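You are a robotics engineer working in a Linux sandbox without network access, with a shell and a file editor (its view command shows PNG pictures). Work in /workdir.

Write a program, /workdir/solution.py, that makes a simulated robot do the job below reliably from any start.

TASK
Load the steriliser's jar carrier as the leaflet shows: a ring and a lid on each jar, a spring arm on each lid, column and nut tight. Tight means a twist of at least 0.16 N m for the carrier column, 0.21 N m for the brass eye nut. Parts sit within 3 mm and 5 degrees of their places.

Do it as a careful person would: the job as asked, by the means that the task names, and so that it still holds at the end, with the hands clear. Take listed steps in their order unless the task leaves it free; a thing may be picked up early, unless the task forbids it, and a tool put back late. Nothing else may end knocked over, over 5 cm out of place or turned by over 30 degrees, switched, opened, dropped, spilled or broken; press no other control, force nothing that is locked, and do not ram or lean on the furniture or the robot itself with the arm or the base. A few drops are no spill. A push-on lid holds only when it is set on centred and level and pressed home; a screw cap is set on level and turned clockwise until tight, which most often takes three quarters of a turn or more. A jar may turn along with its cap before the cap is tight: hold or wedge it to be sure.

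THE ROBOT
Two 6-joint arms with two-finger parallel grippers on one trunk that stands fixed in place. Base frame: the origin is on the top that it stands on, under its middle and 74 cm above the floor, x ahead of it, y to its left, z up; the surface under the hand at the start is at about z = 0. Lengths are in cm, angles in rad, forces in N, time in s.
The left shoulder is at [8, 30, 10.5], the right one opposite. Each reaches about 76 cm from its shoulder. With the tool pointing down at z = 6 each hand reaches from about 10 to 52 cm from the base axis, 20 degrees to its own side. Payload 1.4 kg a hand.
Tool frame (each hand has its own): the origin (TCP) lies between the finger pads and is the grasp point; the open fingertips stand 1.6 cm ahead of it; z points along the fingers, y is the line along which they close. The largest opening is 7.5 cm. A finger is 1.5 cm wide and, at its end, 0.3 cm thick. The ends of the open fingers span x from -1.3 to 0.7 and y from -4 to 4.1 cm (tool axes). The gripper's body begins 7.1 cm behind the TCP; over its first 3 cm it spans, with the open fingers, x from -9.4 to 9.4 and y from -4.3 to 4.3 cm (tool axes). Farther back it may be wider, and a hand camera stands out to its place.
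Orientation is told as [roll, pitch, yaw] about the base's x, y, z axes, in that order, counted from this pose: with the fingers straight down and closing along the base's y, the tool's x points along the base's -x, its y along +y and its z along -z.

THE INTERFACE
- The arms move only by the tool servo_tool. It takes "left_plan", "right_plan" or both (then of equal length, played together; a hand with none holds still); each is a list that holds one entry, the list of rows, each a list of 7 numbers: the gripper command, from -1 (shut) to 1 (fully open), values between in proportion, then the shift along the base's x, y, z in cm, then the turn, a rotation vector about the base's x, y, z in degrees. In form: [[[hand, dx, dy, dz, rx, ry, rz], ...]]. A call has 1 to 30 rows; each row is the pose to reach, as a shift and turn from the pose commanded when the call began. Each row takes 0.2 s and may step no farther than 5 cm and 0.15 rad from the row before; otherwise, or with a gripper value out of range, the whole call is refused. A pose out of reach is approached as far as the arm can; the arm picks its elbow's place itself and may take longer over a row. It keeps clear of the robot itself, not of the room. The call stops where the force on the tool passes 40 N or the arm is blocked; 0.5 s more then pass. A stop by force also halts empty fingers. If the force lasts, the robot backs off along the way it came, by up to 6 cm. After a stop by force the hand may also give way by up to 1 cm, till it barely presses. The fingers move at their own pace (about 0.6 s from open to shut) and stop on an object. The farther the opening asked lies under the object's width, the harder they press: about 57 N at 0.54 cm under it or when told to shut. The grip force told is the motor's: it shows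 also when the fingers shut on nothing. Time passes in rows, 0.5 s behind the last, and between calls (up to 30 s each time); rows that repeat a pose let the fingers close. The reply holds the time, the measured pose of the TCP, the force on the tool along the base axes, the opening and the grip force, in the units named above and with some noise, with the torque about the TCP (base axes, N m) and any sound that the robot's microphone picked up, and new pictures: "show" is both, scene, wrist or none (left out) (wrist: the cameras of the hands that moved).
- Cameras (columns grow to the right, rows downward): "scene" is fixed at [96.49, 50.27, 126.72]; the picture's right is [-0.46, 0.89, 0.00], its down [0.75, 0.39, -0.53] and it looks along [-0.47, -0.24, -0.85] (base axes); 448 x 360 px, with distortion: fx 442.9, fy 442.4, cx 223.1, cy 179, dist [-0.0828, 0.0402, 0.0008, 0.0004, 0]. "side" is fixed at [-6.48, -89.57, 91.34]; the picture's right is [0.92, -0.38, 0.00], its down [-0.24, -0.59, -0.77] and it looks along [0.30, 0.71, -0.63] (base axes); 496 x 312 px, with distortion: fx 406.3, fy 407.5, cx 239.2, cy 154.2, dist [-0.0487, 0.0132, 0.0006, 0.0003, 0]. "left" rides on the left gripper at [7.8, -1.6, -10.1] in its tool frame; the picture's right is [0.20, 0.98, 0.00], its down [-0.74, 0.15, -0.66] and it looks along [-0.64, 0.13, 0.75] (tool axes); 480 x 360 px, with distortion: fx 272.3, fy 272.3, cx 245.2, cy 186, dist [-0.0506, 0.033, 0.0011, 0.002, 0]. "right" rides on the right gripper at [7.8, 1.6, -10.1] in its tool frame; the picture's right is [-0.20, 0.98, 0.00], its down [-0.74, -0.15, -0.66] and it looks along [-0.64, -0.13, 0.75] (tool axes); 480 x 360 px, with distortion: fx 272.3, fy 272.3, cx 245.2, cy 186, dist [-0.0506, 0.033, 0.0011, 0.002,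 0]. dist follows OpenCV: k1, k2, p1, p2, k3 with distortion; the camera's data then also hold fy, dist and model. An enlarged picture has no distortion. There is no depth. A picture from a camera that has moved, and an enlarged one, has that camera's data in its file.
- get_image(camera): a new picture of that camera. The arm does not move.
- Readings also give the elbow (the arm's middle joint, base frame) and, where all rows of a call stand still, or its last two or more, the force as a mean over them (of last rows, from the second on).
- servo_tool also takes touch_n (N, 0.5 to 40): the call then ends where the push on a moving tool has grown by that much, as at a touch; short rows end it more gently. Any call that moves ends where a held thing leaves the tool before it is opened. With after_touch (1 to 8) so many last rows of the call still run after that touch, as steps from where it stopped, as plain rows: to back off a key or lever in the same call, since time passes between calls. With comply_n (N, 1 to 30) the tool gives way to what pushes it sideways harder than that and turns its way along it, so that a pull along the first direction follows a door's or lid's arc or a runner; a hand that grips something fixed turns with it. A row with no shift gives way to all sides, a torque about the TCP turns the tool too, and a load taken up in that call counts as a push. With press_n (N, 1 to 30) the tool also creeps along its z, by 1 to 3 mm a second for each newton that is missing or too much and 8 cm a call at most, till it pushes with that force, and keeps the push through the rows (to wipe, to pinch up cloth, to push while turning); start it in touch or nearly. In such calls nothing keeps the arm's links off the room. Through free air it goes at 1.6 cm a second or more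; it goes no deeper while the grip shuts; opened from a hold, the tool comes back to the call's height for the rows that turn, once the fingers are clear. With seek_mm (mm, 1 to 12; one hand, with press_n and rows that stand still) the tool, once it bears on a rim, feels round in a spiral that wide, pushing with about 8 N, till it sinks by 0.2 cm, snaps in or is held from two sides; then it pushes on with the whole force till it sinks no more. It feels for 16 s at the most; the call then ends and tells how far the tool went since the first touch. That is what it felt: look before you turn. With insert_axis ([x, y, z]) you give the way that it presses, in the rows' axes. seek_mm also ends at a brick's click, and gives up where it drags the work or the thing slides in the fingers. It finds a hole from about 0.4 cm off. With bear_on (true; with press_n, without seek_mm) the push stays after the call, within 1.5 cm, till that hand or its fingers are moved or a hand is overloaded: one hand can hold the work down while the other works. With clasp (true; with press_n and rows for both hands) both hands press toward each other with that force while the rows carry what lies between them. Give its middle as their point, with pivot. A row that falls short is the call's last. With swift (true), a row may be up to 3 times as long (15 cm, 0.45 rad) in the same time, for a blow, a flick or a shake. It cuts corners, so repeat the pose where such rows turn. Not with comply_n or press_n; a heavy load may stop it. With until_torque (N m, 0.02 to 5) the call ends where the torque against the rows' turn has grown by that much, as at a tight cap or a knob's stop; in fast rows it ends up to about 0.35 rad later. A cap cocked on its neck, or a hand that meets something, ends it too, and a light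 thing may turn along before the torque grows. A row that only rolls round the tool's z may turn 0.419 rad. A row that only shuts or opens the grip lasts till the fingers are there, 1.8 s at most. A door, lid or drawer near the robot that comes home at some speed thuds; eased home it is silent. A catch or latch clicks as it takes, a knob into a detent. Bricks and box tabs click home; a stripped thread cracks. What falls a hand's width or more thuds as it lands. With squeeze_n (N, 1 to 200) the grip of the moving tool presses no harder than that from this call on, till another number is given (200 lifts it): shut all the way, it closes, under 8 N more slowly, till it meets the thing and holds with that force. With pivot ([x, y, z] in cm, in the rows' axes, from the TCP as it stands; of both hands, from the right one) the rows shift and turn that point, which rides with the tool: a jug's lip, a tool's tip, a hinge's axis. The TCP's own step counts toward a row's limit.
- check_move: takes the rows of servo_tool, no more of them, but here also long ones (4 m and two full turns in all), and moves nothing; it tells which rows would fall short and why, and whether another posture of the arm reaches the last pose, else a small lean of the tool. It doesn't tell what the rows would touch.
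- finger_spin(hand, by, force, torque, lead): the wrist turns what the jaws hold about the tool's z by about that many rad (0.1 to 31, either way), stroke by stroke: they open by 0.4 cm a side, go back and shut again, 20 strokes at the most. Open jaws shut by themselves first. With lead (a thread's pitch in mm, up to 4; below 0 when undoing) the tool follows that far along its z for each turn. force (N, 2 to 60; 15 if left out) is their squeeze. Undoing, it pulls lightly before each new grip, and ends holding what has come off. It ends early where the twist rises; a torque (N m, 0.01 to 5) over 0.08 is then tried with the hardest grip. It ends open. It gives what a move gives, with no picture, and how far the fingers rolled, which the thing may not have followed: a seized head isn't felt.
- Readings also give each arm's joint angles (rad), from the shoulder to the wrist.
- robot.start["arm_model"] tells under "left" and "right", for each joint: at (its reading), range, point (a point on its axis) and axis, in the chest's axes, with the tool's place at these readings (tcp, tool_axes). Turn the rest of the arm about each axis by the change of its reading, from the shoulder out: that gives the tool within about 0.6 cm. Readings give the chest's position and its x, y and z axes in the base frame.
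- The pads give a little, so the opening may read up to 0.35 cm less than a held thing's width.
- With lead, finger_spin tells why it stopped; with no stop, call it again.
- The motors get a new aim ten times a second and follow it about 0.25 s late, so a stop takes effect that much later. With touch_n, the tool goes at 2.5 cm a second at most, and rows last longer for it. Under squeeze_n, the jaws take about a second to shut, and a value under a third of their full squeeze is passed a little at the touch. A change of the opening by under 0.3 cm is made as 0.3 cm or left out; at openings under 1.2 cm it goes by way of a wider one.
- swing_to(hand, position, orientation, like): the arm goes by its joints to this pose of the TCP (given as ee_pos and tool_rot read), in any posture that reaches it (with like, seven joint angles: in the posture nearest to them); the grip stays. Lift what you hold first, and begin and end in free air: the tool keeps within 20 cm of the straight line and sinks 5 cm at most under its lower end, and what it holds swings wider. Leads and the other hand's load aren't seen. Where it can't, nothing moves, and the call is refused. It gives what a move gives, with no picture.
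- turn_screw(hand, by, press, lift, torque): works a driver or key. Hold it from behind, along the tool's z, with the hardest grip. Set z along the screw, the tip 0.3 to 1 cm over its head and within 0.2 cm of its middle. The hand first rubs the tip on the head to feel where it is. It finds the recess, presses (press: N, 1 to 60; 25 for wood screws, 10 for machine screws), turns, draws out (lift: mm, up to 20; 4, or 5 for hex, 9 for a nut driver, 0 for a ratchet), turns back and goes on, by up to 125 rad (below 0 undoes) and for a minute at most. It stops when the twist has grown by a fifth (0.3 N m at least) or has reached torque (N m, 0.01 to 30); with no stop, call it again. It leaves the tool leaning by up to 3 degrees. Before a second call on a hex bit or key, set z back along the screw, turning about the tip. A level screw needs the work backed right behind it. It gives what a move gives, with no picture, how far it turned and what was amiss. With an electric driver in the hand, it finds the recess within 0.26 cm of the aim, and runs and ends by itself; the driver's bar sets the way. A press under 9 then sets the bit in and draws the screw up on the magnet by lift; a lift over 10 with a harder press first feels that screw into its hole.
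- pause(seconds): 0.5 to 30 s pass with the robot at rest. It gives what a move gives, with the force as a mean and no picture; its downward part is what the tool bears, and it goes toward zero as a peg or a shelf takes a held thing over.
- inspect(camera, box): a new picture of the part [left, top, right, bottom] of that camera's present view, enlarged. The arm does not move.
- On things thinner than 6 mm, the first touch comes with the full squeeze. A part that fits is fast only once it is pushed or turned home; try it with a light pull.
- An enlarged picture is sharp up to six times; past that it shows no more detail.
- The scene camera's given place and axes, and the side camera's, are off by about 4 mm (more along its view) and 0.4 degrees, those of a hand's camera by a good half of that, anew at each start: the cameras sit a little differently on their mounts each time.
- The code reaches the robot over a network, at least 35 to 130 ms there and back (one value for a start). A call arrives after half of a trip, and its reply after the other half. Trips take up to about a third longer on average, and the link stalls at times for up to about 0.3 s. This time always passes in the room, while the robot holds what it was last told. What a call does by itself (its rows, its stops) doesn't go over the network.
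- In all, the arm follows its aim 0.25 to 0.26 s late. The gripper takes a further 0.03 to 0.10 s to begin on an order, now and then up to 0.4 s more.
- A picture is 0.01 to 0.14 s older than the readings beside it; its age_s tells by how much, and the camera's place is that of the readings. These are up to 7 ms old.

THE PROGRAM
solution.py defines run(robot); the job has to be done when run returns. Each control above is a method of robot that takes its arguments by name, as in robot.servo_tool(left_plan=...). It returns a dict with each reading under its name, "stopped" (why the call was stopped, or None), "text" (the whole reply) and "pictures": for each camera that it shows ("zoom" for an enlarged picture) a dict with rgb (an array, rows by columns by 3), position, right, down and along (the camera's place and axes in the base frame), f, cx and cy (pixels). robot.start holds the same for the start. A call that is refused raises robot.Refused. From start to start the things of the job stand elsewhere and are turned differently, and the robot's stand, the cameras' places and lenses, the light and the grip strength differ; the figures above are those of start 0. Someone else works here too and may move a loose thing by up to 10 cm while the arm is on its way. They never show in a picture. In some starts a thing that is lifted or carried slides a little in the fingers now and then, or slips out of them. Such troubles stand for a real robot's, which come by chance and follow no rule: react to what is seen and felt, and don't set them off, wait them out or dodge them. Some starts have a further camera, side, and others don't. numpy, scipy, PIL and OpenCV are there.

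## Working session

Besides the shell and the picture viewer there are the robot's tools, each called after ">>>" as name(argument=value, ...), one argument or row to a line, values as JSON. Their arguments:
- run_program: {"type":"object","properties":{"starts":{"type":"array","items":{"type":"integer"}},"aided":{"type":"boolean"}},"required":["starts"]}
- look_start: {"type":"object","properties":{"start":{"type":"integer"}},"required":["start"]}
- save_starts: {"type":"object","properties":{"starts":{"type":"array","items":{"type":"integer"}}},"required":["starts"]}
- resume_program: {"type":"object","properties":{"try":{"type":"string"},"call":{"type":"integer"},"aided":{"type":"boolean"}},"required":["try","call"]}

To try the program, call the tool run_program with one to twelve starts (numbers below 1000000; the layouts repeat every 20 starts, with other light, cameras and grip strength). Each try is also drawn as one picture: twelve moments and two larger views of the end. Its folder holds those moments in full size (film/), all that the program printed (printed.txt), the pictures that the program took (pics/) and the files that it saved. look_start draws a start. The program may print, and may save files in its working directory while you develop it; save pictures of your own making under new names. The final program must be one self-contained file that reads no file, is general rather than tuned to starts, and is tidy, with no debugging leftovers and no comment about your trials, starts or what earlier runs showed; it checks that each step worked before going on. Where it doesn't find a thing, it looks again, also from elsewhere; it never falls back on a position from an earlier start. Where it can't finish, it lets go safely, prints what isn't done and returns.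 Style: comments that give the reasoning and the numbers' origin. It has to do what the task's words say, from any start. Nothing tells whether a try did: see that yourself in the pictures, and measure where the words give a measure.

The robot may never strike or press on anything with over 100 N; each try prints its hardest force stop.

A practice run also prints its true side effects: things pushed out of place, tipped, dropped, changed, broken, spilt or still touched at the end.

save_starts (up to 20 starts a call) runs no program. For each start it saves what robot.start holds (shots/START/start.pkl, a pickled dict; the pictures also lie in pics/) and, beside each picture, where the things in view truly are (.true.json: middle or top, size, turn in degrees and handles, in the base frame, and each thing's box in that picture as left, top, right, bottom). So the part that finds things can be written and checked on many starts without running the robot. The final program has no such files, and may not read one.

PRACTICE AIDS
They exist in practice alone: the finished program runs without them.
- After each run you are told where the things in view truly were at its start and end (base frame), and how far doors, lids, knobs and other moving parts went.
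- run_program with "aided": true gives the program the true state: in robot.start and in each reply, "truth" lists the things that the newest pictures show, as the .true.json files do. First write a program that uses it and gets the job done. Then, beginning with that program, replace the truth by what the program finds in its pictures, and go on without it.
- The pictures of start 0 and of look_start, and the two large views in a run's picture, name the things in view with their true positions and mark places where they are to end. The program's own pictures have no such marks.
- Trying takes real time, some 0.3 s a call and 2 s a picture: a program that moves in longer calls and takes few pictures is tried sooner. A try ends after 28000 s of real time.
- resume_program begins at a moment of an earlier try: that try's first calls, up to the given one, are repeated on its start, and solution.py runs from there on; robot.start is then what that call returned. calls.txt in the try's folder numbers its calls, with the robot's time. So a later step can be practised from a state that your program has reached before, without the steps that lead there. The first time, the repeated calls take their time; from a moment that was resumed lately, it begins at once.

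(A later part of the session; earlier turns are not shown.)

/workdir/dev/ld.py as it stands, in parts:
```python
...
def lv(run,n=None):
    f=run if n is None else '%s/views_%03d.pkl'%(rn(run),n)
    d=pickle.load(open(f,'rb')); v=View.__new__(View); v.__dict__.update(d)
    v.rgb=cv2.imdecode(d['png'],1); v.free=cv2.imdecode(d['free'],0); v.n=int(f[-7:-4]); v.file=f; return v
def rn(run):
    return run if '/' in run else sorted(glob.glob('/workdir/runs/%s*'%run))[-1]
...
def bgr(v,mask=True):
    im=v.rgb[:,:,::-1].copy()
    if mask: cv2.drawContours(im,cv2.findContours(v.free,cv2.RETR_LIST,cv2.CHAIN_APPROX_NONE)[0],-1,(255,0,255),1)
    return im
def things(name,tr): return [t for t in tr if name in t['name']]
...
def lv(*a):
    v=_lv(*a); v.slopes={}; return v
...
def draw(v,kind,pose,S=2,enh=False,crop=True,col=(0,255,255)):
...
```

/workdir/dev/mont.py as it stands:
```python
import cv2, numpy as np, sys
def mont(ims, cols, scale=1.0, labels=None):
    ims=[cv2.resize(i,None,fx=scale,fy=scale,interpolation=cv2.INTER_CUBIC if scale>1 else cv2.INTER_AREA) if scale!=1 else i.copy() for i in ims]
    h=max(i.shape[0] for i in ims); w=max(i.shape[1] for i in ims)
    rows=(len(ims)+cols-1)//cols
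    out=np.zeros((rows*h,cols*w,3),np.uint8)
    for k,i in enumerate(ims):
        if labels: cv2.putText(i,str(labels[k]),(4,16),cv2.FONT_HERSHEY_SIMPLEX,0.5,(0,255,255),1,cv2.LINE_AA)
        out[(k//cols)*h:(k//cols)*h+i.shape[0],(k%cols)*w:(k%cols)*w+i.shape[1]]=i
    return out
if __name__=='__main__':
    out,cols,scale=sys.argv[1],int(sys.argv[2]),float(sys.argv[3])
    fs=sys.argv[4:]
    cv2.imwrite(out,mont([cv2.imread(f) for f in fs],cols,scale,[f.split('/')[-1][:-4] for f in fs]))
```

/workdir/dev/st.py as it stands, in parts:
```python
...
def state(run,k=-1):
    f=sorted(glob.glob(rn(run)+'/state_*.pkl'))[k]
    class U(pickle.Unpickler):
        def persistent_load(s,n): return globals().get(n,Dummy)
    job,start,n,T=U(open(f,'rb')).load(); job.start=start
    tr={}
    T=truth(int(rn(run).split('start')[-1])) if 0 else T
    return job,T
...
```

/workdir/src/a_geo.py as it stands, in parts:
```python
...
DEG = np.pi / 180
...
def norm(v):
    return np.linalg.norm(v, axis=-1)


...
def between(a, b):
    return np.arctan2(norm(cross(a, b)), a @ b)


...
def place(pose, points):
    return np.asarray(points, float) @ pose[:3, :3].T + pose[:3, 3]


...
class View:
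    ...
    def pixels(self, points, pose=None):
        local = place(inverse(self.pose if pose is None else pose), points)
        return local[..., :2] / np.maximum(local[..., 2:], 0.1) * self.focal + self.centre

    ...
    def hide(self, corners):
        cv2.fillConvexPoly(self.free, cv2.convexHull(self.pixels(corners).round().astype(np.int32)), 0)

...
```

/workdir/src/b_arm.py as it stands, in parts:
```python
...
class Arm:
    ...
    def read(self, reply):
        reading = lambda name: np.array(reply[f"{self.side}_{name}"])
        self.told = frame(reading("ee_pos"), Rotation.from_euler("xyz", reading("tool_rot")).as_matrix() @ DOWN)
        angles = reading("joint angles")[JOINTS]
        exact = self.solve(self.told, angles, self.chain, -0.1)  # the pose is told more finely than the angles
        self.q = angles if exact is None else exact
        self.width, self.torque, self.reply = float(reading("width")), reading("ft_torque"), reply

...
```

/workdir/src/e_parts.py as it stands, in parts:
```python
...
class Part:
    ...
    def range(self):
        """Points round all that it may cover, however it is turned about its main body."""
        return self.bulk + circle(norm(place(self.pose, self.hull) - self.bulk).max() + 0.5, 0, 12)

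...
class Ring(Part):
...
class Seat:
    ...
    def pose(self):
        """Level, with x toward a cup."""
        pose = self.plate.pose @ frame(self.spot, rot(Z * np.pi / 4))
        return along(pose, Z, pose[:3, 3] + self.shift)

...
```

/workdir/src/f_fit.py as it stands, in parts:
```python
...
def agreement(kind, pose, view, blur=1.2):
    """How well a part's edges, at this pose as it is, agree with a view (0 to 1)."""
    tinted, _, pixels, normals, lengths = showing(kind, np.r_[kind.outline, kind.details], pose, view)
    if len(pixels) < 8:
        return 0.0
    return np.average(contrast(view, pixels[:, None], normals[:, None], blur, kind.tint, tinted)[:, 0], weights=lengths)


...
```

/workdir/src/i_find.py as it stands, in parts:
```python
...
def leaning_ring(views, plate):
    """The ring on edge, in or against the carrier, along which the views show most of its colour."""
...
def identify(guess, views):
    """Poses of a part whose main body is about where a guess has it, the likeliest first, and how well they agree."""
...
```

```bash
cd /workdir; cat dev/t23.py dev/t24.py dev/ld.py dev/st.py; ls runs | tail -15; sed -n 1,200p src/e_parts.py
```

```text
exec(open('/workdir/dev/ld.py').read()); exec(open('/workdir/dev/st.py').read())
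CASES=[('051_start141',473,121),('051_start142',572,149),('051_start148',518,135),('051_start151',482,125),('041_start93',647,168)]
def case(run,call):
    S=sorted(glob.glob(rn(run)+'/state_*.pkl')); return state(run,max(j for j,f in enumerate(S) if int(f[-8:-4])<=call))
if __name__=='__main__' and len(sys.argv)>1 and sys.argv[1]=='show':
  ims=[]
  for run,call,n in CASES:
    job,T=case(run,call)
    for k in range(n+1,n+6):
        v=lv(run,k); c=v.pixels((job.plate.middle+3*Z)[None])[0]; s=v.focal[0]/norm(v.pose[:3,3]-job.plate.middle); z=260/(24*s)
        ims.append(cv2.warpAffine(bgr(v),np.array([[z,0,130-z*c[0]],[0,z,110-z*c[1]]]),(260,220),flags=cv2.INTER_CUBIC))
  cv2.imwrite('v/a.png',mont(ims,5,1.0,['']*25))
exec(open('/workdir/dev/t23.py').read())
import time
ims=[]
for run,call,n in CASES:
    job,T=case(run,call); vs=[lv(run,k) for k in range(n+1,n+6)]
    T=[t for v in vs for t in things('jar ring',v.truth or []) if 30<t['tilt']<150][0]; c=place(job.W,np.array(T['centre']))
    for v in vs:
        for p in job.room.parts:
            if isinstance(p,Ring) and (p in job.loaded or p.bottom<3): v.hide(place(p.pose,p.hull))
    t=time.time(); g=leaning_ring(vs,job.plate); t=time.time()-t
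    fits=identify(g,vs); p=Ring(fits[0][0])
    print(run,T['tilt'],g.middle-c,round(between(g.axis,Z)/DEG),'%.1fs'%t,'->',p.middle-c,round(between(p.axis,Z)/DEG),np.array([f[1] for f in fits]),np.array([agreement(Ring,p.pose,v) for v in vs]))
    ims+=[draw(v,Ring,p.pose,1) for v in vs]
cv2.imwrite('v/a.png',mont(ims,5,1.0,['']*25))
import glob,pickle,os,sys
sys.path.insert(0,'/workdir/dev')
for _f in sorted(glob.glob('/workdir/src/*.py')): exec(compile(open(_f).read(),_f,'exec'))
np.set_printoptions(precision=2, suppress=True, linewidth=220)
from mont import mont
def lv(run,n=None):
    f=run if n is None else '%s/views_%03d.pkl'%(rn(run),n)
    d=pickle.load(open(f,'rb')); v=View.__new__(View); v.__dict__.update(d)
    v.rgb=cv2.imdecode(d['png'],1); v.free=cv2.imdecode(d['free'],0); v.n=int(f[-7:-4]); v.file=f; return v
def rn(run):
    return run if '/' in run else sorted(glob.glob('/workdir/runs/%s*'%run))[-1]
def lvs(run): return [lv(f) for f in sorted(glob.glob(rn(run)+'/views_*.pkl'))]
class Fake:
    def __init__(s,i): s.start=pickle.load(open('/workdir/shots/%d/start.pkl'%(i%20),'rb'))
def bgr(v,mask=True):
    im=v.rgb[:,:,::-1].copy()
    if mask: cv2.drawContours(im,cv2.findContours(v.free,cv2.RETR_LIST,cv2.CHAIN_APPROX_NONE)[0],-1,(255,0,255),1)
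    return im
def things(name,tr): return [t for t in tr if name in t['name']]
_lv=lv
def lv(*a):
    v=_lv(*a); v.slopes={}; return v
KNAMES={'base':Plate,'cherry':Jar,'jar ring':Ring,'jar lid':Lid,'spring':Spring,'column':Column,'nut':Nut}
def kind_of(name): return [k for n,k in KNAMES.items() if n in name][0]
def draw(v,kind,pose,S=2,enh=False,crop=True,col=(0,255,255)):
    im=bgr(v,0)
    if enh:
        f=im.astype(np.float32); b=cv2.GaussianBlur(f,(0,0),15); im=np.clip(128+(cv2.GaussianBlur(f,(0,0),.7)-b)*3+(b-128)*.6,0,255).astype(np.uint8)
    u=v.pixels(place(pose,kind(pose).hull)); c=(u.min(0)+u.max(0))/2; w=(u.max(0)-u.min(0)).max()*1.15
    N=int(240*S); s=N/w; M=np.array([[s,0,N/2-s*c[0]],[0,s,N/2-s*c[1]]])
    im=cv2.warpAffine(im,M,(N,N),flags=cv2.INTER_CUBIC)
    sh=np.r_[kind.outline,kind.details]
    for p in showing(kind,sh,pose,v)[2]: cv2.circle(im,tuple((16*(M@np.r_[p,1])).round().astype(int)),int(10*S),col,-1,cv2.LINE_AA,4)
    return im
def groups(run):
    W=pickle.load(open(rn(run)+'/W.pkl','rb')); vs=[v for v in lvs(run) if v.tag not in('cal','survey')]; out=[]
    for t in W['T']:
        c=place(W['W'],np.array(t['centre'])); g=[v for v in vs if v.tag==t['name']]
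        g=[v for v in g if min((x for x in W['T'] if x['name']==t['name']),key=lambda x:norm(v.pixels(place(W['W'],np.array(x['centre'])))-v.size/2)) is t]
        if g: out.append((kind_of(t['name']),t,c,g))
    return out
class Dummy: pass
def state(run,k=-1):
    f=sorted(glob.glob(rn(run)+'/state_*.pkl'))[k]
    class U(pickle.Unpickler):
        def persistent_load(s,n): return globals().get(n,Dummy)
    job,start,n,T=U(open(f,'rb')).load(); job.start=start
    tr={}
    T=truth(int(rn(run).split('start')[-1])) if 0 else T
    return job,T
def true_frame(job,T):
    b=things('base',T)[0]; P=frame([*b['centre'][:2],0],rot(Z*b['yaw']*DEG))
    return same_way(job.plate.pose,P)@inverse(P)
058_start161
058_start162
058_start163
059_start164
059_start165
059_start166
059_start167
059_start168
059_start169
059_start170
059_start171
059_start172
059_start173
059_start174
059_start175


# ---------------------------------------------------------------- the parts

def edges(points, tangents, first, second, crease):
    """Samples of a shape's edges: point, tangent, the normals of the two faces, and whether it
    shows anywhere (a crease) or only on the outline."""
    columns = np.broadcast_arrays(*(np.asarray(a, float) for a in (points, tangents, first, second)))
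    table = np.concatenate(columns, -1).reshape(-1, 12)
    return np.c_[table, np.full(len(table), crease)]


def rim(radius, height, first, second, crease=False, count=48):
    """A round edge between two faces, whose normals are given as (outward, upward)."""
    out = circle(1, 0, count)
    return edges(out * radius + Z * height, cross(Z, out),
                 out * first[0] + Z * first[1], out * second[0] + Z * second[1], crease)


def wall(radius, low, high, rows, sides=48, crease=False):
    """The upright edges of a prism; with many sides, the outline of a cylinder."""
    out = circle(1, 0, sides)
    heights = np.linspace(low, high, 2 * rows + 1)[1::2, None, None]
    half = rot(Z * np.pi / sides)
    return edges(out * radius + Z * heights, Z, out @ half, out @ half.T, crease)


def bar(start, end, first, second, count, crease=False):
    start, end = np.array(start, float), np.array(end, float)
    return edges(np.linspace(start, end, 2 * count + 1)[1::2], unit(end - start), first, second, crease)


def moved(table, pose):
    vectors = table[:, :12].reshape(-1, 4, 3) @ pose[:3, :3].T
    vectors[:, 0] += pose[:3, 3]
    return np.c_[vectors.reshape(-1, 12), table[:, 12]]


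def repeated(table, times):
    return np.concatenate([moved(table, frame(rotation=rot(Z * 2 * np.pi * i / times))) for i in range(times)])


OUT, IN, UP, UNDER = (1, 0), (-1, 0), (0, 1), (0, -1)


class Part:
    """A thing on the table. Its pose has the origin in the middle of its foot and z along its axis.

    The sizes were measured in enlarged pictures."""
    name, radius, height = "", 0.0, 0.0
    weight = 0.0  # N, from how far the wrist sags under it
    tint = (0, 0, 0)  # the mix of log red, green and blue that is higher inside the outline than round it
    outline = details = np.empty((0, 13))
    core = (0, 0, 0)  # a cylinder (radius, from, to) inside it that may hide its own edges
    count, level = 1, 0.0  # how many there are, and how high over the table their colour shows best
    slope = 0.15  # how far (rad) it may rest off the tilts that attitudes() lists, as on the edge of a mat
    sure = 0.22  # its edges agree at least this well with a picture of it, and half as well with bare ground
    # How it is taken: across this width with this force, the fingertips reaching down to
    # `tips` above its foot, and the pads' middle, `inset` behind the tips, on its axis.
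    width = squeeze = tips = inset = 0.0
    spare = 2.2  # how much wider the fingers open
    clear = 2.0  # drawn back this far, they are not yet beside it
    azimuths = range(0, 360, 15)  # the hand's directions round it, in degrees
    offsets = (0.0,)  # how far the TCP lies beside its axis, along the line of closing
    fallen = ()  # the tilts (degrees) at which it may come to rest after a fall
    waists = ()  # where along it it is taken if it lies on its side, the best first
    totter = 0.0  # from this tilt it rights itself when it is stood up: well under its tipping angle
    base = 0.0  # the radius of what it then stands on
    thread = tight = 0.0  # how far over its seat its thread takes hold, and the twist (N m) that is asked for
    twist = 0.7  # how much a radian about its axis counts, in cm

    def __init__(self, pose):
        self.pose = pose
        self.proven = False  # whether it has been seen from near by

    @property
    def solids(self):
        """Cylinders (radius, from, to) that contain it."""
        return [(self.radius, 0, self.height)]

    @property
    def middle(self):
        return place(self.pose, Z * self.height / 2)

    @property
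    def bulk(self):
        """The middle of its main body."""
        return place(self.pose, Z * np.mean(self.solids[0][1:]))

    @property
    def shell(self):
        """Points on its edges, in its own axes."""
        return np.r_[self.outline, self.details][:, :3]

    @property
    def bottom(self):
        return place(self.pose, self.shell)[:, 2].min()

    @property
    def axis(self):
        return self.pose[:3, 2]

    @property
    def hull(self):
        return np.concatenate([circle(radius, height, 12) for radius, *ends in self.solids for height in ends])

    @property
    def surround(self):
        """Points that frame it with a margin of 1.2 cm."""
        offsets = place(self.pose, self.hull) - self.middle
        return self.middle + offsets + 1.2 * unit(offsets)

    @property
    def range(self):
        """Points round all that it may cover, however it is turned about its main body."""
        return self.bulk + circle(norm(place(self.pose, self.hull) - self.bulk).max() + 0.5, 0, 12)

    def distance(self, points):
        local, gaps = place(inverse(self.pose), points), []
        for radius, low, high in self.solids:
            beyond = np.stack([norm(local[..., :2]) - radius,
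                               np.maximum(low - local[..., 2], local[..., 2] - high)], -1)
            gaps.append(norm(np.maximum(beyond, 0)) + np.minimum(beyond.max(-1), 0))
        return np.min(gaps, 0)

    @staticmethod
    def coloured(red, yellow, light):
        """Whether pixels have its colour, given as log(R / G), log(G / B) and log brightness, against the plate's grey.

        The limits lie halfway to the colours of the table (0.3, 0.35) and of the mats (-0.22, -0.15)."""
        raise NotImplementedError

    @classmethod
    def covers(cls, x, y):
        """Its shape from above."""
        return np.hypot(x, y) < cls.radius - 0.2

    @classmethod
    def attitudes(cls):
        """How it may be turned: it stands level, or with one side on the edge of a mat, or it has fallen over."""
        tilts = [(0, 1), (14, 6)] + [(tilt, 12) for tilt in cls.fallen]
        return [rot(heading(2 * np.pi * i / count) * tilt * DEG) for tilt, count in tilts for i in range(count)]

    @property
    def lies(self):
        return self.axis[2] < 0.7

    @property
    def upside_down(self):
        return self.axis[2] < -0.8

    @staticmethod
    def tool_at(height, azimuth, lean):
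        """The tool leans about the line along which the fingers close, so that they still meet the part squarely."""
        return frame(Z * height, rot(Z * azimuth) @ rot(-Y * lean) @ DOWN)

    def grip(self, azimuth, lean, offset=0.0):
        # A fingertip is 1.4 cm wide, so its corner dips by 0.7 cm times the sine of the lean.
        height = self.tips + self.inset * np.cos(lean) + 0.7 * np.sin(abs(lean))
        return self.tool_at(height, azimuth, lean) @ frame([0, offset, self.inset - 1.6])

    def grips(self):
        """The ways to take it: what speaks against each, and the tool's pose in the part's axes."""
        if self.upside_down:
            over = end_for_end(self.height)
            return [(cost, over @ grip) for cost, grip in type(self)(self.pose @ over).grips()]
        if not self.lies:
            # Leaning back brings the fin down and is only for nooks, where it keeps the camera off what stands behind.
            return [(abs(lean) / 25 + (lean / 40) ** 2 + 1.5 * (lean < 0), self.grip(azimuth * DEG, lean * DEG, offset))
                    for lean in range(-30, 51, 10) for azimuth in self.azimuths for offset in self.offsets]
        # The tips reach 0.9 cm past a lying part's axis; less where a finger would meet the table or a mat's edge.
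        down = bearing(-Z @ self.pose[:3, :3])
        return [(abs(roll) / 30 + rank / 2 + 6 * (0.9 - past) ** 2,
                 self.tool_at(waist, down + roll * DEG + np.pi * (lean < 0), lean * DEG) @ frame((past - 1.6) * Z))
                for rank, waist in enumerate(self.waists) for roll in (0, 12, -12, 24, -24) for past in (0.9, 0.6, 0.3)
                for size in (40, 45, 50, 55, 60, 75, 90, 105, 120, 135) for lean in (size, -size)]

    def gripped(self, hold, grip):
        """Its pose in the tool's axes once the closing fingers have drawn it into their middle."""
        return shifted(hold, Y * (inverse(grip)[1, 3] - hold[1, 3]))


class Cup(Part):
    radius, height = 3.2, 1.2


class Plate(Part):
    name, radius, height, tint, sure = "carrier base", 10.0, 2.0, (-1, 0, 1), 0.28
    cups = np.array([[4.55 * x, 4.55 * y, PLATE_TOP] for x, y in ((1, 1), (-1, 1), (-1, -1), (1, -1))])
    outline = rim(radius, PLATE_TOP, OUT, UP, True, 96)
    solids = [(radius, 0, PLATE_TOP), (0.5, PLATE_TOP, height)]

    def distance(self, points):
        cups = [Cup(self.pose @ frame(cup)).distance(points) for cup in self.cups]
        return np.min([super().distance(points), *cups], 0)


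class Jar(Part):
    name, radius, height, weight, tint = "jar", 2.7, 7.0, 1.2, (1, -1, 0)
    width, squeeze, tips, inset, waists = 5.4, 25, 3.3, 1.4, (4.6,)
```

```bash
cd /workdir; sed -n 200,413p src/e_parts.py; cat src/g_room.py
```

```text
    width, squeeze, tips, inset, waists = 5.4, 25, 3.3, 1.4, (4.6,)
    shoulder, neck, filling, clear = 6.0, 2.0, (0.5, 4.8), 3.3
    solids = [(radius, 0, shoulder), (neck, shoulder, height)]
    # The outline is the filling's. From over 60 degrees above, its wall hides behind the mirroring glass.
    outline = np.r_[rim(2.33, filling[0], (0.87, -0.5), UNDER), wall(2.33, *filling, 10),
                    rim(2.33, filling[1], (0.87, -0.5), UP)]
    details = np.r_[rim(2.7, 0.23, OUT, UNDER), wall(2.7, 0, shoulder, 14), rim(2.7, 6.08, OUT, UP),
                    rim(2.04, 6.97, OUT, UP), wall(2.04, shoulder, 7.0, 3)]
    count, level, fallen = 4, 3.3, (72, 90, 112)  # it may lie across a cup's rim

    @staticmethod
    def coloured(red, yellow, light):
        return red - yellow > 0.35


class Ring(Part):
    name, radius, height, tint = "ring", 2.8, 0.3, (1.0, 0, -0.7)
    squeeze, tips, inset, spare, sure = 12, -0.15, 0.5, 1.3, 0.45
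    hole, base, totter = 2.1, radius, 42 * DEG
    offsets = (2.42, -2.42)  # it is taken by its wall, so that it stays round and level
    outline = np.r_[rim(2.8, 0, OUT, UNDER), rim(2.8, 0.3, OUT, UP), rim(2.1, 0, IN, UNDER), rim(2.1, 0.3, IN, UP)]
    count, level = 4, 1.8

    @staticmethod
    def coloured(red, yellow, light):
        return (red > 0.44) & (yellow > 0.3) & (yellow - red < 0.2)

    @classmethod
    def covers(cls, x, y):
        return np.abs(np.hypot(x, y) - 2.45) < 0.35

    @property
    def width(self):
        return self.height if self.lies else self.radius - self.hole

    def grips(self):
        """One that has come to stand on edge is pinched by its faces, anywhere round its upper half."""
        if not self.lies:
            return super().grips()
        down = bearing(-Z @ self.pose[:3, :3])
        return [((abs(lean) + abs(lean - around)) / 60 + abs(skew) / 12,
                 frame(Z * self.height / 2 - 2.45 * heading(down + around * DEG), rot(Z * (down + lean * DEG))
                       @ rot(Y * (90 + skew) * DEG) @ rot(Z * flip * DEG)) @ frame(-0.8 * Z))
                for around in range(-90, 91, 18) for lean in range(-60, 61, 15)
                for skew in (0, 15, -15, 30, -30) for flip in (90, -90)]

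    def gripped(self, hold, grip):
        if not self.lies:
            return super().gripped(hold, grip)
        # The pads turn it flat between them.
        hold = turned(hold, rot(cross(hold[:3, 2], Y * np.sign(hold[1, 2]))), 0.8 * Z)
        return shifted(hold, -Y * place(hold, Z * self.height / 2)[1])


class Holder(Part):
    """What a part lies ready on: two bars under a ring, a peg under the spring.

    The fingertips may brush it, so it counts a little lower than it is."""
    radius = 3.6

    def __init__(self, part):
        super().__init__(frame(flat(part.middle)))
        self.height = min(part.pose[2, 3], part.level) - 0.3


class Lid(Part):
    name, radius, height, weight, tint = "lid", 2.7, 1.3, 0.3, (-1.5, 3, -1.5)
    width, squeeze, tips, inset, waists = 5.4, 15, 0.1, 0.45, (0.7,)
    base, totter, fallen = radius, 15 * DEG, (90,)
    outline = np.r_[rim(2.7, 0, OUT, UNDER), rim(2.7, 1.08, OUT, UP)]
    details = np.r_[rim(2.13, 0.8, OUT, UP, True), rim(2.27, 0, OUT, UNDER), rim(1.31, 1.22, OUT, UP, True, 24)]
    count, level = 4, 1.5

    @staticmethod
    def coloured(red, yellow, light):
        return (yellow - red > 0.16) & (red < 0.08)


class Spring(Part):
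    name, radius, height, weight, tint = "spring", 7.45, 1.4, 0.5, (0, -0.4, -0.6)
    width, squeeze, tips, inset, twist = 2.8, 30, 0.45, 0.5, 6.0
    azimuths = [angle for angle in Part.azimuths if 30 <= angle % 90 <= 60]  # the camera looks between two arms
    solids = [(radius, 0, 0.28), (1.4, 0, height)]
    outline = repeated(np.r_[bar((1.9, 0.56, 0.28), (5.4, 0.56, 0.28), Y, Z, 8),
                             bar((1.9, -0.56, 0.28), (5.4, -0.56, 0.28), -Y, Z, 8),
                             bar((1.9, 0.56, 0), (5.4, 0.56, 0), Y, -Z, 8),
                             bar((1.9, -0.56, 0), (5.4, -0.56, 0), -Y, -Z, 8),
                             moved(np.r_[rim(1.07, 0.28, OUT, UP, count=18), rim(1.07, 0, OUT, UNDER, count=18)],
                                   frame(6.4 * X))], 4)
    details = np.r_[rim(1.4, 1.4, OUT, UP, True, 32), rim(0.44, 1.4, IN, UP, True, 16)]
    level = 1.3

    @staticmethod
    def coloured(red, yellow, light):
        return (np.hypot(red - 0.04, yellow) < 0.14) & (light < -0.4)

    @classmethod
    def covers(cls, x, y):
        return (np.minimum(np.abs(x), np.abs(y)) < 0.7) & (np.hypot(x, y) < cls.radius)

    @classmethod
    def attitudes(cls):
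        return [rot(Z * angle * DEG) for angle in range(0, 90, 9)]


class Column(Part):
    name, radius, height, weight = "column", 1.45, 10.6, 2.0
    width, squeeze, tips, inset, spare, waists = 2.85, 35, 4.0, 1.4, 1.7, (5.2, 3.4, 1.4)
    thread, tight, sure, clear = 0.3, 0.16, 0.45, 3.3
    body = 6.6
    solids, core = [(radius, 0, body), (0.4, body, height)], (1.2, 0.05, body - 0.05)
    details = np.r_[wall(1.443, 0, body, 14, 6, True),
                    repeated(bar((1.25, -0.72, 0), (1.25, 0.72, 0), X, -Z, 5, True), 6),
                    repeated(bar((1.25, -0.72, body), (1.25, 0.72, body), X, Z, 5, True), 6),
                    wall(0.39, body + 0.8, 10.5, 10), rim(0.3, 10.6, OUT, UP, True, 12)]
    level = 1.9

    @staticmethod
    def coloured(red, yellow, light):
        return (np.hypot(red - 0.02, yellow - 0.02) < 0.12) & (light > -0.7)

    @classmethod
    def covers(cls, x, y):
        return (np.abs(x) < cls.body / 2) & (np.abs(y) < 1.25)

    @classmethod
    def attitudes(cls):
        return [rot(Z * angle * DEG) @ rot(Y * np.pi / 2) @ rot(Z * spin * DEG)
                for angle in range(0, 360, 15) for spin in (0, 30)] + [np.eye(3), rot(Z * 30 * DEG)]


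class ColumnTop(Part):
    """All that shows grey of a standing column: its sides mirror the table."""
    radius, coloured = Column.radius, Column.coloured


class Stud(Part):
    """The top of the column's stud, which still shows when the carrier is loaded."""
    name, radius, height, sure = "column's stud", 0.39, 1.4, 0.4
    details = np.r_[wall(radius, 0, 1.3, 10), rim(0.3, height, OUT, UP, True, 16)]


class Nut(Part):
    name, radius, height, weight, tint = "eye nut", 1.45, 4.4, 0.8, (0, 1, -1)
    width, squeeze, tips, inset, spare, waists = 2.8, 30, 0.35, 0.8, 1.7, (1.25,)
    base, totter, thread, tight = 0.98, 12 * DEG, 0.3, 0.21
    solids, core = [(radius, 0, 3.4), (1.2, 3.4, height)], (1.3, 0.5, 1.85)
    sure, slope = 0.38, 0.04
    eye = moved(np.concatenate([rim(1.08 + 0.24 * np.cos(a), 0.24 * np.sin(a), heading(a - np.pi / 16),
                                    heading(a + np.pi / 16), count=32) for a in np.arange(16) * np.pi / 8]),
                frame(3.12 * Z, rot(X * np.pi / 2)))
    outline = np.r_[rim(0.96, 0, OUT, UNDER, count=24), rim(1.4, 0.49, OUT, UNDER, count=32), wall(1.4, 0.49, 1.7, 5),
                    rim(1.4, 1.7, OUT, (0.6, 0.8), count=32), eye]
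    details = np.r_[rim(0.96, 0, UNDER, UNDER, True, 24), rim(0.43, 0, UNDER, UNDER, True, 16),
                    rim(1.4, 0.49, UNDER, OUT, True, 32), rim(1.4, 1.7, (0.6, 0.8), OUT, True, 32)]
    level = 1.8

    @staticmethod
    def coloured(red, yellow, light):
        return (yellow > 0.55) & (yellow - red > 0.2)

    @classmethod
    def attitudes(cls):
        """It lies on its knurl, or has tipped 25 degrees farther onto its eye, or it stands."""
        return ([rot(Z * angle * DEG) @ rot(Y * tilt * DEG) @ rot(Z * spin * DEG) for angle in range(0, 360, 20)
                 for tilt, spin in ((90, 0), (90, 45), (90, 90), (90, 135), (115, 90))]
                + [rot(Z * angle * DEG) for angle in range(0, 180, 30)])


class Seat:
    """A part's place on the plate: where its foot belongs, and how much higher it rests if it misses."""

    def __init__(self, plate, kind, spot, rim_height, under=None):
        self.plate, self.kind, self.spot, self.rim, self.under = plate, kind, np.array(spot), rim_height, under
        self.part = None
        self.shift = np.zeros(3)  # how far the part under it is from where the plate puts it

    @property
    def pose(self):
        """Level, with x toward a cup."""
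        pose = self.plate.pose @ frame(self.spot, rot(Z * np.pi / 4))
        return along(pose, Z, pose[:3, 3] + self.shift)

    def home(self, pose):
        """The seated pose that is nearest to a part's."""
        return same_way(self.pose, pose) if self.kind is Spring else along(pose, Z, self.pose[:3, 3])

    def off(self, part):
        return part.middle - place(self.pose, Z * (part.height / 2 + part.thread))

    def holds(self, part):
        """Whether a part is down in its seat, which leaves it under 2 mm of play.

        One that has missed lies higher, and aslant or well to the side; the limits allow for the pictures' error."""
        off, turn = self.off(part), rotvec(part.pose @ inverse(self.home(part.pose)))
        return norm(flat(off)) < 0.45 and abs(off[2]) < 0.45 and norm(flat(turn)) < 5 * DEG and abs(turn[2]) < 3.5 * DEG

    def poses(self, grip):
        """The poses in which a part that is held with this grip may be put on."""
        if self.kind is Ring:
            return np.array([self.hooked(grip, direction * DEG) for direction in range(0, 360, 15)])
        return self.pose @ spins(4 if self.kind is Spring else 24)

    def hooked(self, grip, direction, gap=0.3, above=0.2):
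        """A ring's pose with its free side dipped round the jar's neck, `gap` off it.

        The inner finger does not fit between ring and neck and has to stay `above` the mouth.
        At 15 degrees the free side then hangs just over the shoulder."""
        pinch = unit(flat(place(grip, 1.1 * Z)))
        ring = frame(rotation=rot(Z * direction) @ rot(-Y * 15 * DEG) @ rot(-Z * bearing(pinch)))
        free_side = flat(place(ring, -Ring.hole * pinch + Z * Ring.height / 2))
        lowest = place(ring @ grip, list(itertools.product((-0.7, 0.7), (-0.7, 0.7), [1.6])))[:, 2].min()
        return shifted(ring, self.pose[:3, 3] - heading(direction) * (Jar.neck + gap) - free_side
                       + Z * (self.rim + above - lowest))


# ---------------------------------------------------------------- getting about

MAT_TOP = 0.8
TALLEST = 8.5  # a jar that stands askew on a mat


class Ground:
    """The table from above, in cells of 0.5 cm: the mats, tall things (leaflet, cloth), and clear ground."""
    step = 0.5
    points = np.stack(np.broadcast_arrays(np.arange(-10, 72, step)[:, None], np.arange(-50, 88, step), 0.0), -1)

    def __init__(self, mats, tall, clear):
        self.to_mat, self.to_tall, self.to_clear = map(self.distances, (mats, tall, clear))

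    def distances(self, region):
        """For each cell the distance to a region, counted below zero inside it."""
        outside = lambda mask: np.minimum(cv2.distanceTransform(mask.astype(np.uint8), cv2.DIST_L2, 5), 200)
        return self.step * (outside(~region) - outside(region))

    def at(self, field, points):
        cells = ((points[..., :2] - self.points[0, 0, :2]) / self.step).round().astype(int)
        cells = np.clip(cells, 0, np.array(field.shape) - 1)
        return field[cells[..., 0], cells[..., 1]]

    def height(self, points):
        return MAT_TOP * (self.at(self.to_mat, points) < 0)

    def distance(self, points):
        beside, above = self.at(self.to_mat, points), points[..., 2] - MAT_TOP
        to_mat = np.hypot(np.maximum(beside, 0), np.maximum(above, 0)) + np.minimum(np.maximum(beside, above), 0)
        return np.minimum(points[..., 2], to_mat)


class Room:
    """What is known to stand on the table, and ways for the arms that keep clear of it."""

    def __init__(self, arms):
        self.arms, self.parts = arms, []
        self.ground = None
        self.unknown = TALLEST  # while a part is missing from the map, anything this high may stand anywhere
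        self.daring = 0.0  # grows while no grip is found: a hand may then pass its own foot closer, and brush things

    def knows(self, part, others=()):
        """Whether a part that was made out in pictures is one that is on the map already."""
        return any(isinstance(other, type(part)) and norm(part.bulk - other.bulk) < 2.5 + 2 * isinstance(part, Jar)
                   for other in (*self.parts, *others))

    def clearance(self, arm, poses, balls, skip=None, arms=True):
        """For each pose of an arm's tool, the least gap between these balls and anything else."""
        points = place_all(poses, balls[:, :3])
        # The robot's own guard stops a hand about 6 cm from the pole's axis, 6.7 from its foot's, 12 from the other's,
        # and 5.3 from the middle line of a foot plate, as check_move tells.
        gaps = [norm(points[..., :2]) - 6, points[..., 2] - self.unknown]
        if self.ground is not None:
            # Tall things are mapped with all that they hide, so they are shunned but forbid nothing.
            to_tall = self.ground.at(self.ground.to_tall, points) - balls[:, 3]
            gaps += [self.ground.distance(points),
                     np.maximum(to_tall, 0.9 + 0.06 * np.maximum(to_tall, -9)) + balls[:, 3]]
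        low, high = points.min((0, 1)), points.max((0, 1))
        gaps += [part.distance(points) for part in self.parts
                 if part is not skip and norm(part.middle - np.clip(part.middle, low, high)) < part.radius + 10]
        for other in self.arms:
            local = points - other.foot
            gaps += [norm(local - Z * np.clip(local[..., 2:], 0, 11)) - (6.7 - self.daring if other is arm else 12),
                     norm(local - Y * np.clip(local[..., 1:2], -8, 8) - 2 * Z) - 5.3 + self.daring]
            if arms and other is not arm:
                pose, joints, _ = other.true_chain(other.q)
                line = np.r_[joints[1:], [pose[:3, 3]]]
                gaps.append(cKDTree(np.linspace(line[:-1], line[1:], 5).reshape(-1, 3)).query(points)[0] - 12)
        return (np.min(gaps, 0) - balls[:, 3]).min(1)

    def awkwardness(self, arm, tools, part, width, rise=2.5, slack=0.0):
        """What speaks against taking or leaving a part at each of these tool poses; infinite if it can't be done.

        The slack (cm) eases the limits at a high cost, so that a plan outlasts the scatter of one more look."""
        slack += min(self.daring / 2, 0.6)
        leeway = np.min([arm.leeway(drawn_back(tools, *way)) for way in ((0, 0), (3, 0.5), (0, rise))], 0)
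        costs, reached = np.full(len(tools), np.inf), leeway > 0.06 - min(slack / 10, 0.025)
        if reached.any():
            balls, tools = hand_balls(width), tools[reached]
            tips = balls[:, 2] > -1  # these are meant to come close to the ground
            hand = np.minimum(*(self.clearance(arm, drawn_back(tools, back), balls[~tips], part, False)
                                for back in (0, 3)))
            fingers = self.clearance(arm, tools, balls[tips], part, False)
            cost = (np.maximum(2 - hand, 0) ** 2 + 2 * np.maximum(0.8 - fingers, 0) ** 2
                    + 4 * np.maximum(0.35 - leeway[reached], 0))
            lack = np.max([0.3 - hand, -0.25 - fingers, 0 * hand], 0)
            costs[reached] = np.where(lack <= slack, cost + 10 * lack, np.inf)
        return costs

    @staticmethod
    def escapes(arm, q):
        """Postures that lead away from one: back along the fingers, and up, leaning outward as far as it takes."""
        pose = arm.true_chain(q)[0]
        outward = flat(pose[:3, 3] - arm.foot)
        leans = [rot(cross(unit(outward), Z) * lean * DEG) @ pose[:3, :3] for lean in (0, 8, 16, 25, 35, -10, -20)]
        choices = [[drawn_back(pose, back)] for back in (3, 7)]
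        for height, reach in itertools.product((0, 10, 14, 18, 22), {norm(outward), np.clip(norm(outward), 24, 33)}):
            position = arm.foot + reach * unit(outward) + Z * max(height, pose[2, 3] + 2.5)
            if height == 0 or height > pose[2, 3] + 4:
                choices.append([frame(position, lean) for lean in leans])
        found = []
        for poses in map(np.array, choices):
            found += [arm.solve(goal, q) for goal in poses[arm.leeway(poses) > 0.04][:1]]
        return [q for q in found if q is not None]

    def route(self, arm, goal):
        """Joint angles along a short way to a posture, 2 cm from everything if that can be; None if there is none."""
        nodes = np.array([arm.q, goal, *self.escapes(arm, arm.q), *self.escapes(arm, goal)])
        ends = np.array([arm.true_chain(q)[0] for q in nodes[:2]])
        end_gaps = self.clearance(arm, ends, arm.balls, arm.held)
        # About how far (cm) the hand moves; the last term keeps the number of corners down.
        costs = norm((nodes[:, None] - nodes) * [36, 30, 24, 15, 12, 12]) + 1
        checked = {}
        while True:
            lengths, toward = dijkstra(costs, indices=1, return_predecessors=True)
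            if np.isinf(lengths[0]):
                return None
            legs = [(0, toward[0])]
            while legs[-1][1] != 1:
                legs.append((legs[-1][1], toward[legs[-1][1]]))
            if all(leg in checked for leg in legs):
                return [q for leg in legs for q in checked[leg]]
            for a, b in set(legs) - set(checked):
                path = np.linspace(nodes[a], nodes[b], int(costs[a, b] / 2.5) + 2)
                poses = np.array([arm.true_chain(q)[0] for q in path])
                gaps = self.clearance(arm, poses, arm.balls, arm.held)
                # Next to either end the way needs no more room than that end has.
                near = np.min(end_gaps + 0.3 * norm(poses[:, None, :3, 3] - ends[:, :3, 3]), 1)
                checked[a, b], checked[b, a] = path[1:], path[-2::-1]
                costs[a, b] = costs[b, a] = (np.inf if np.any(gaps < np.minimum(0.3, near - 0.4)) else
                                             costs[a, b] + 25 * np.maximum(np.minimum(2, near) - gaps, 0).sum())

    def travel(self, arm, goal):
        """Go to these joint angles; tells whether there was a way."""
        for _ in range(3):
            path = self.route(arm, goal)
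            if path is None:
                return False
            arm.follow(path)
            if np.abs(arm.q - goal).max() < 0.12:
                return True
        return False
```

```bash
cd /workdir; cat > dev/t27.py <<'E'
exec(open('/workdir/dev/ld.py').read()); exec(open('/workdir/dev/st.py').read())
import time
def case(run,call):
    S=sorted(glob.glob(rn(run)+'/state_*.pkl')); return state(run,max(j for j,f in enumerate(S) if int(f[-8:-4])<=call))
run='059_start167'
job,T=case(run,594); vs=[lv(run,k) for k in range(159,164)]
TT=[t for v in vs for t in things('jar ring',v.truth or []) if 30<t['tilt']<150][0]; c=place(job.W,np.array(TT['centre']))
print(TT,c)
ims=[]
for v in vs:
    cc=v.pixels((job.plate.middle+3*Z)[None])[0]; s=v.focal[0]/norm(v.pose[:3,3]-job.plate.middle); z=300/(24*s)
    ims.append(cv2.warpAffine(bgr(v),np.array([[z,0,150-z*cc[0]],[0,z,130-z*cc[1]]]),(300,260),flags=cv2.INTER_CUBIC))
for v in vs:
    for p in job.room.parts:
        if isinstance(p,Ring) and (p in job.loaded or p.bottom<3): v.hide(place(p.pose,p.hull))
g=leaning_ring(vs,job.plate)
fits=identify(g,vs); p=Ring(fits[0][0])
print(g.middle-c,round(between(g.axis,Z)/DEG),'->',p.middle-c,round(between(p.axis,Z)/DEG),np.array([f[1] for f in fits]),np.array([agreement(Ring,p.pose,v) for v in vs]))
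for f in fits: print(Ring(f[0]).middle-c, between(f[0][:3,2],Z)/DEG, f[1])
ims+=[cv2.resize(draw(v,Ring,g.pose,1),(300,260)) for v in vs]
ims+=[cv2.resize(draw(v,Ring,p.pose,1),(300,260)) for v in vs]
cv2.imwrite('v/a.png',mont(ims,5,1.0,['']*25))
E
python3 dev/t27.py
```

```text
{'name': 'rubber jar ring', 'centre': [26.2, 24.5, 3.4], 'size': [5.6, 5.6, 0.3], 'yaw': -90.0, 'tilt': 116, 'foot_top_z': [-0.1, 6.8]} [26.85 24.49  3.4 ]
[3.18 1.62 0.04] 50 -> [ 3.22  1.84 -0.23] 52 [0.29 0.17] [0.38 0.   0.32 0.19 0.2 ]
[ 3.22  1.84 -0.23] 51.5603458886647 0.2916028757335873
[ 3.02  1.13 -1.97] 2.1928913227573092 0.17059217900196347
```

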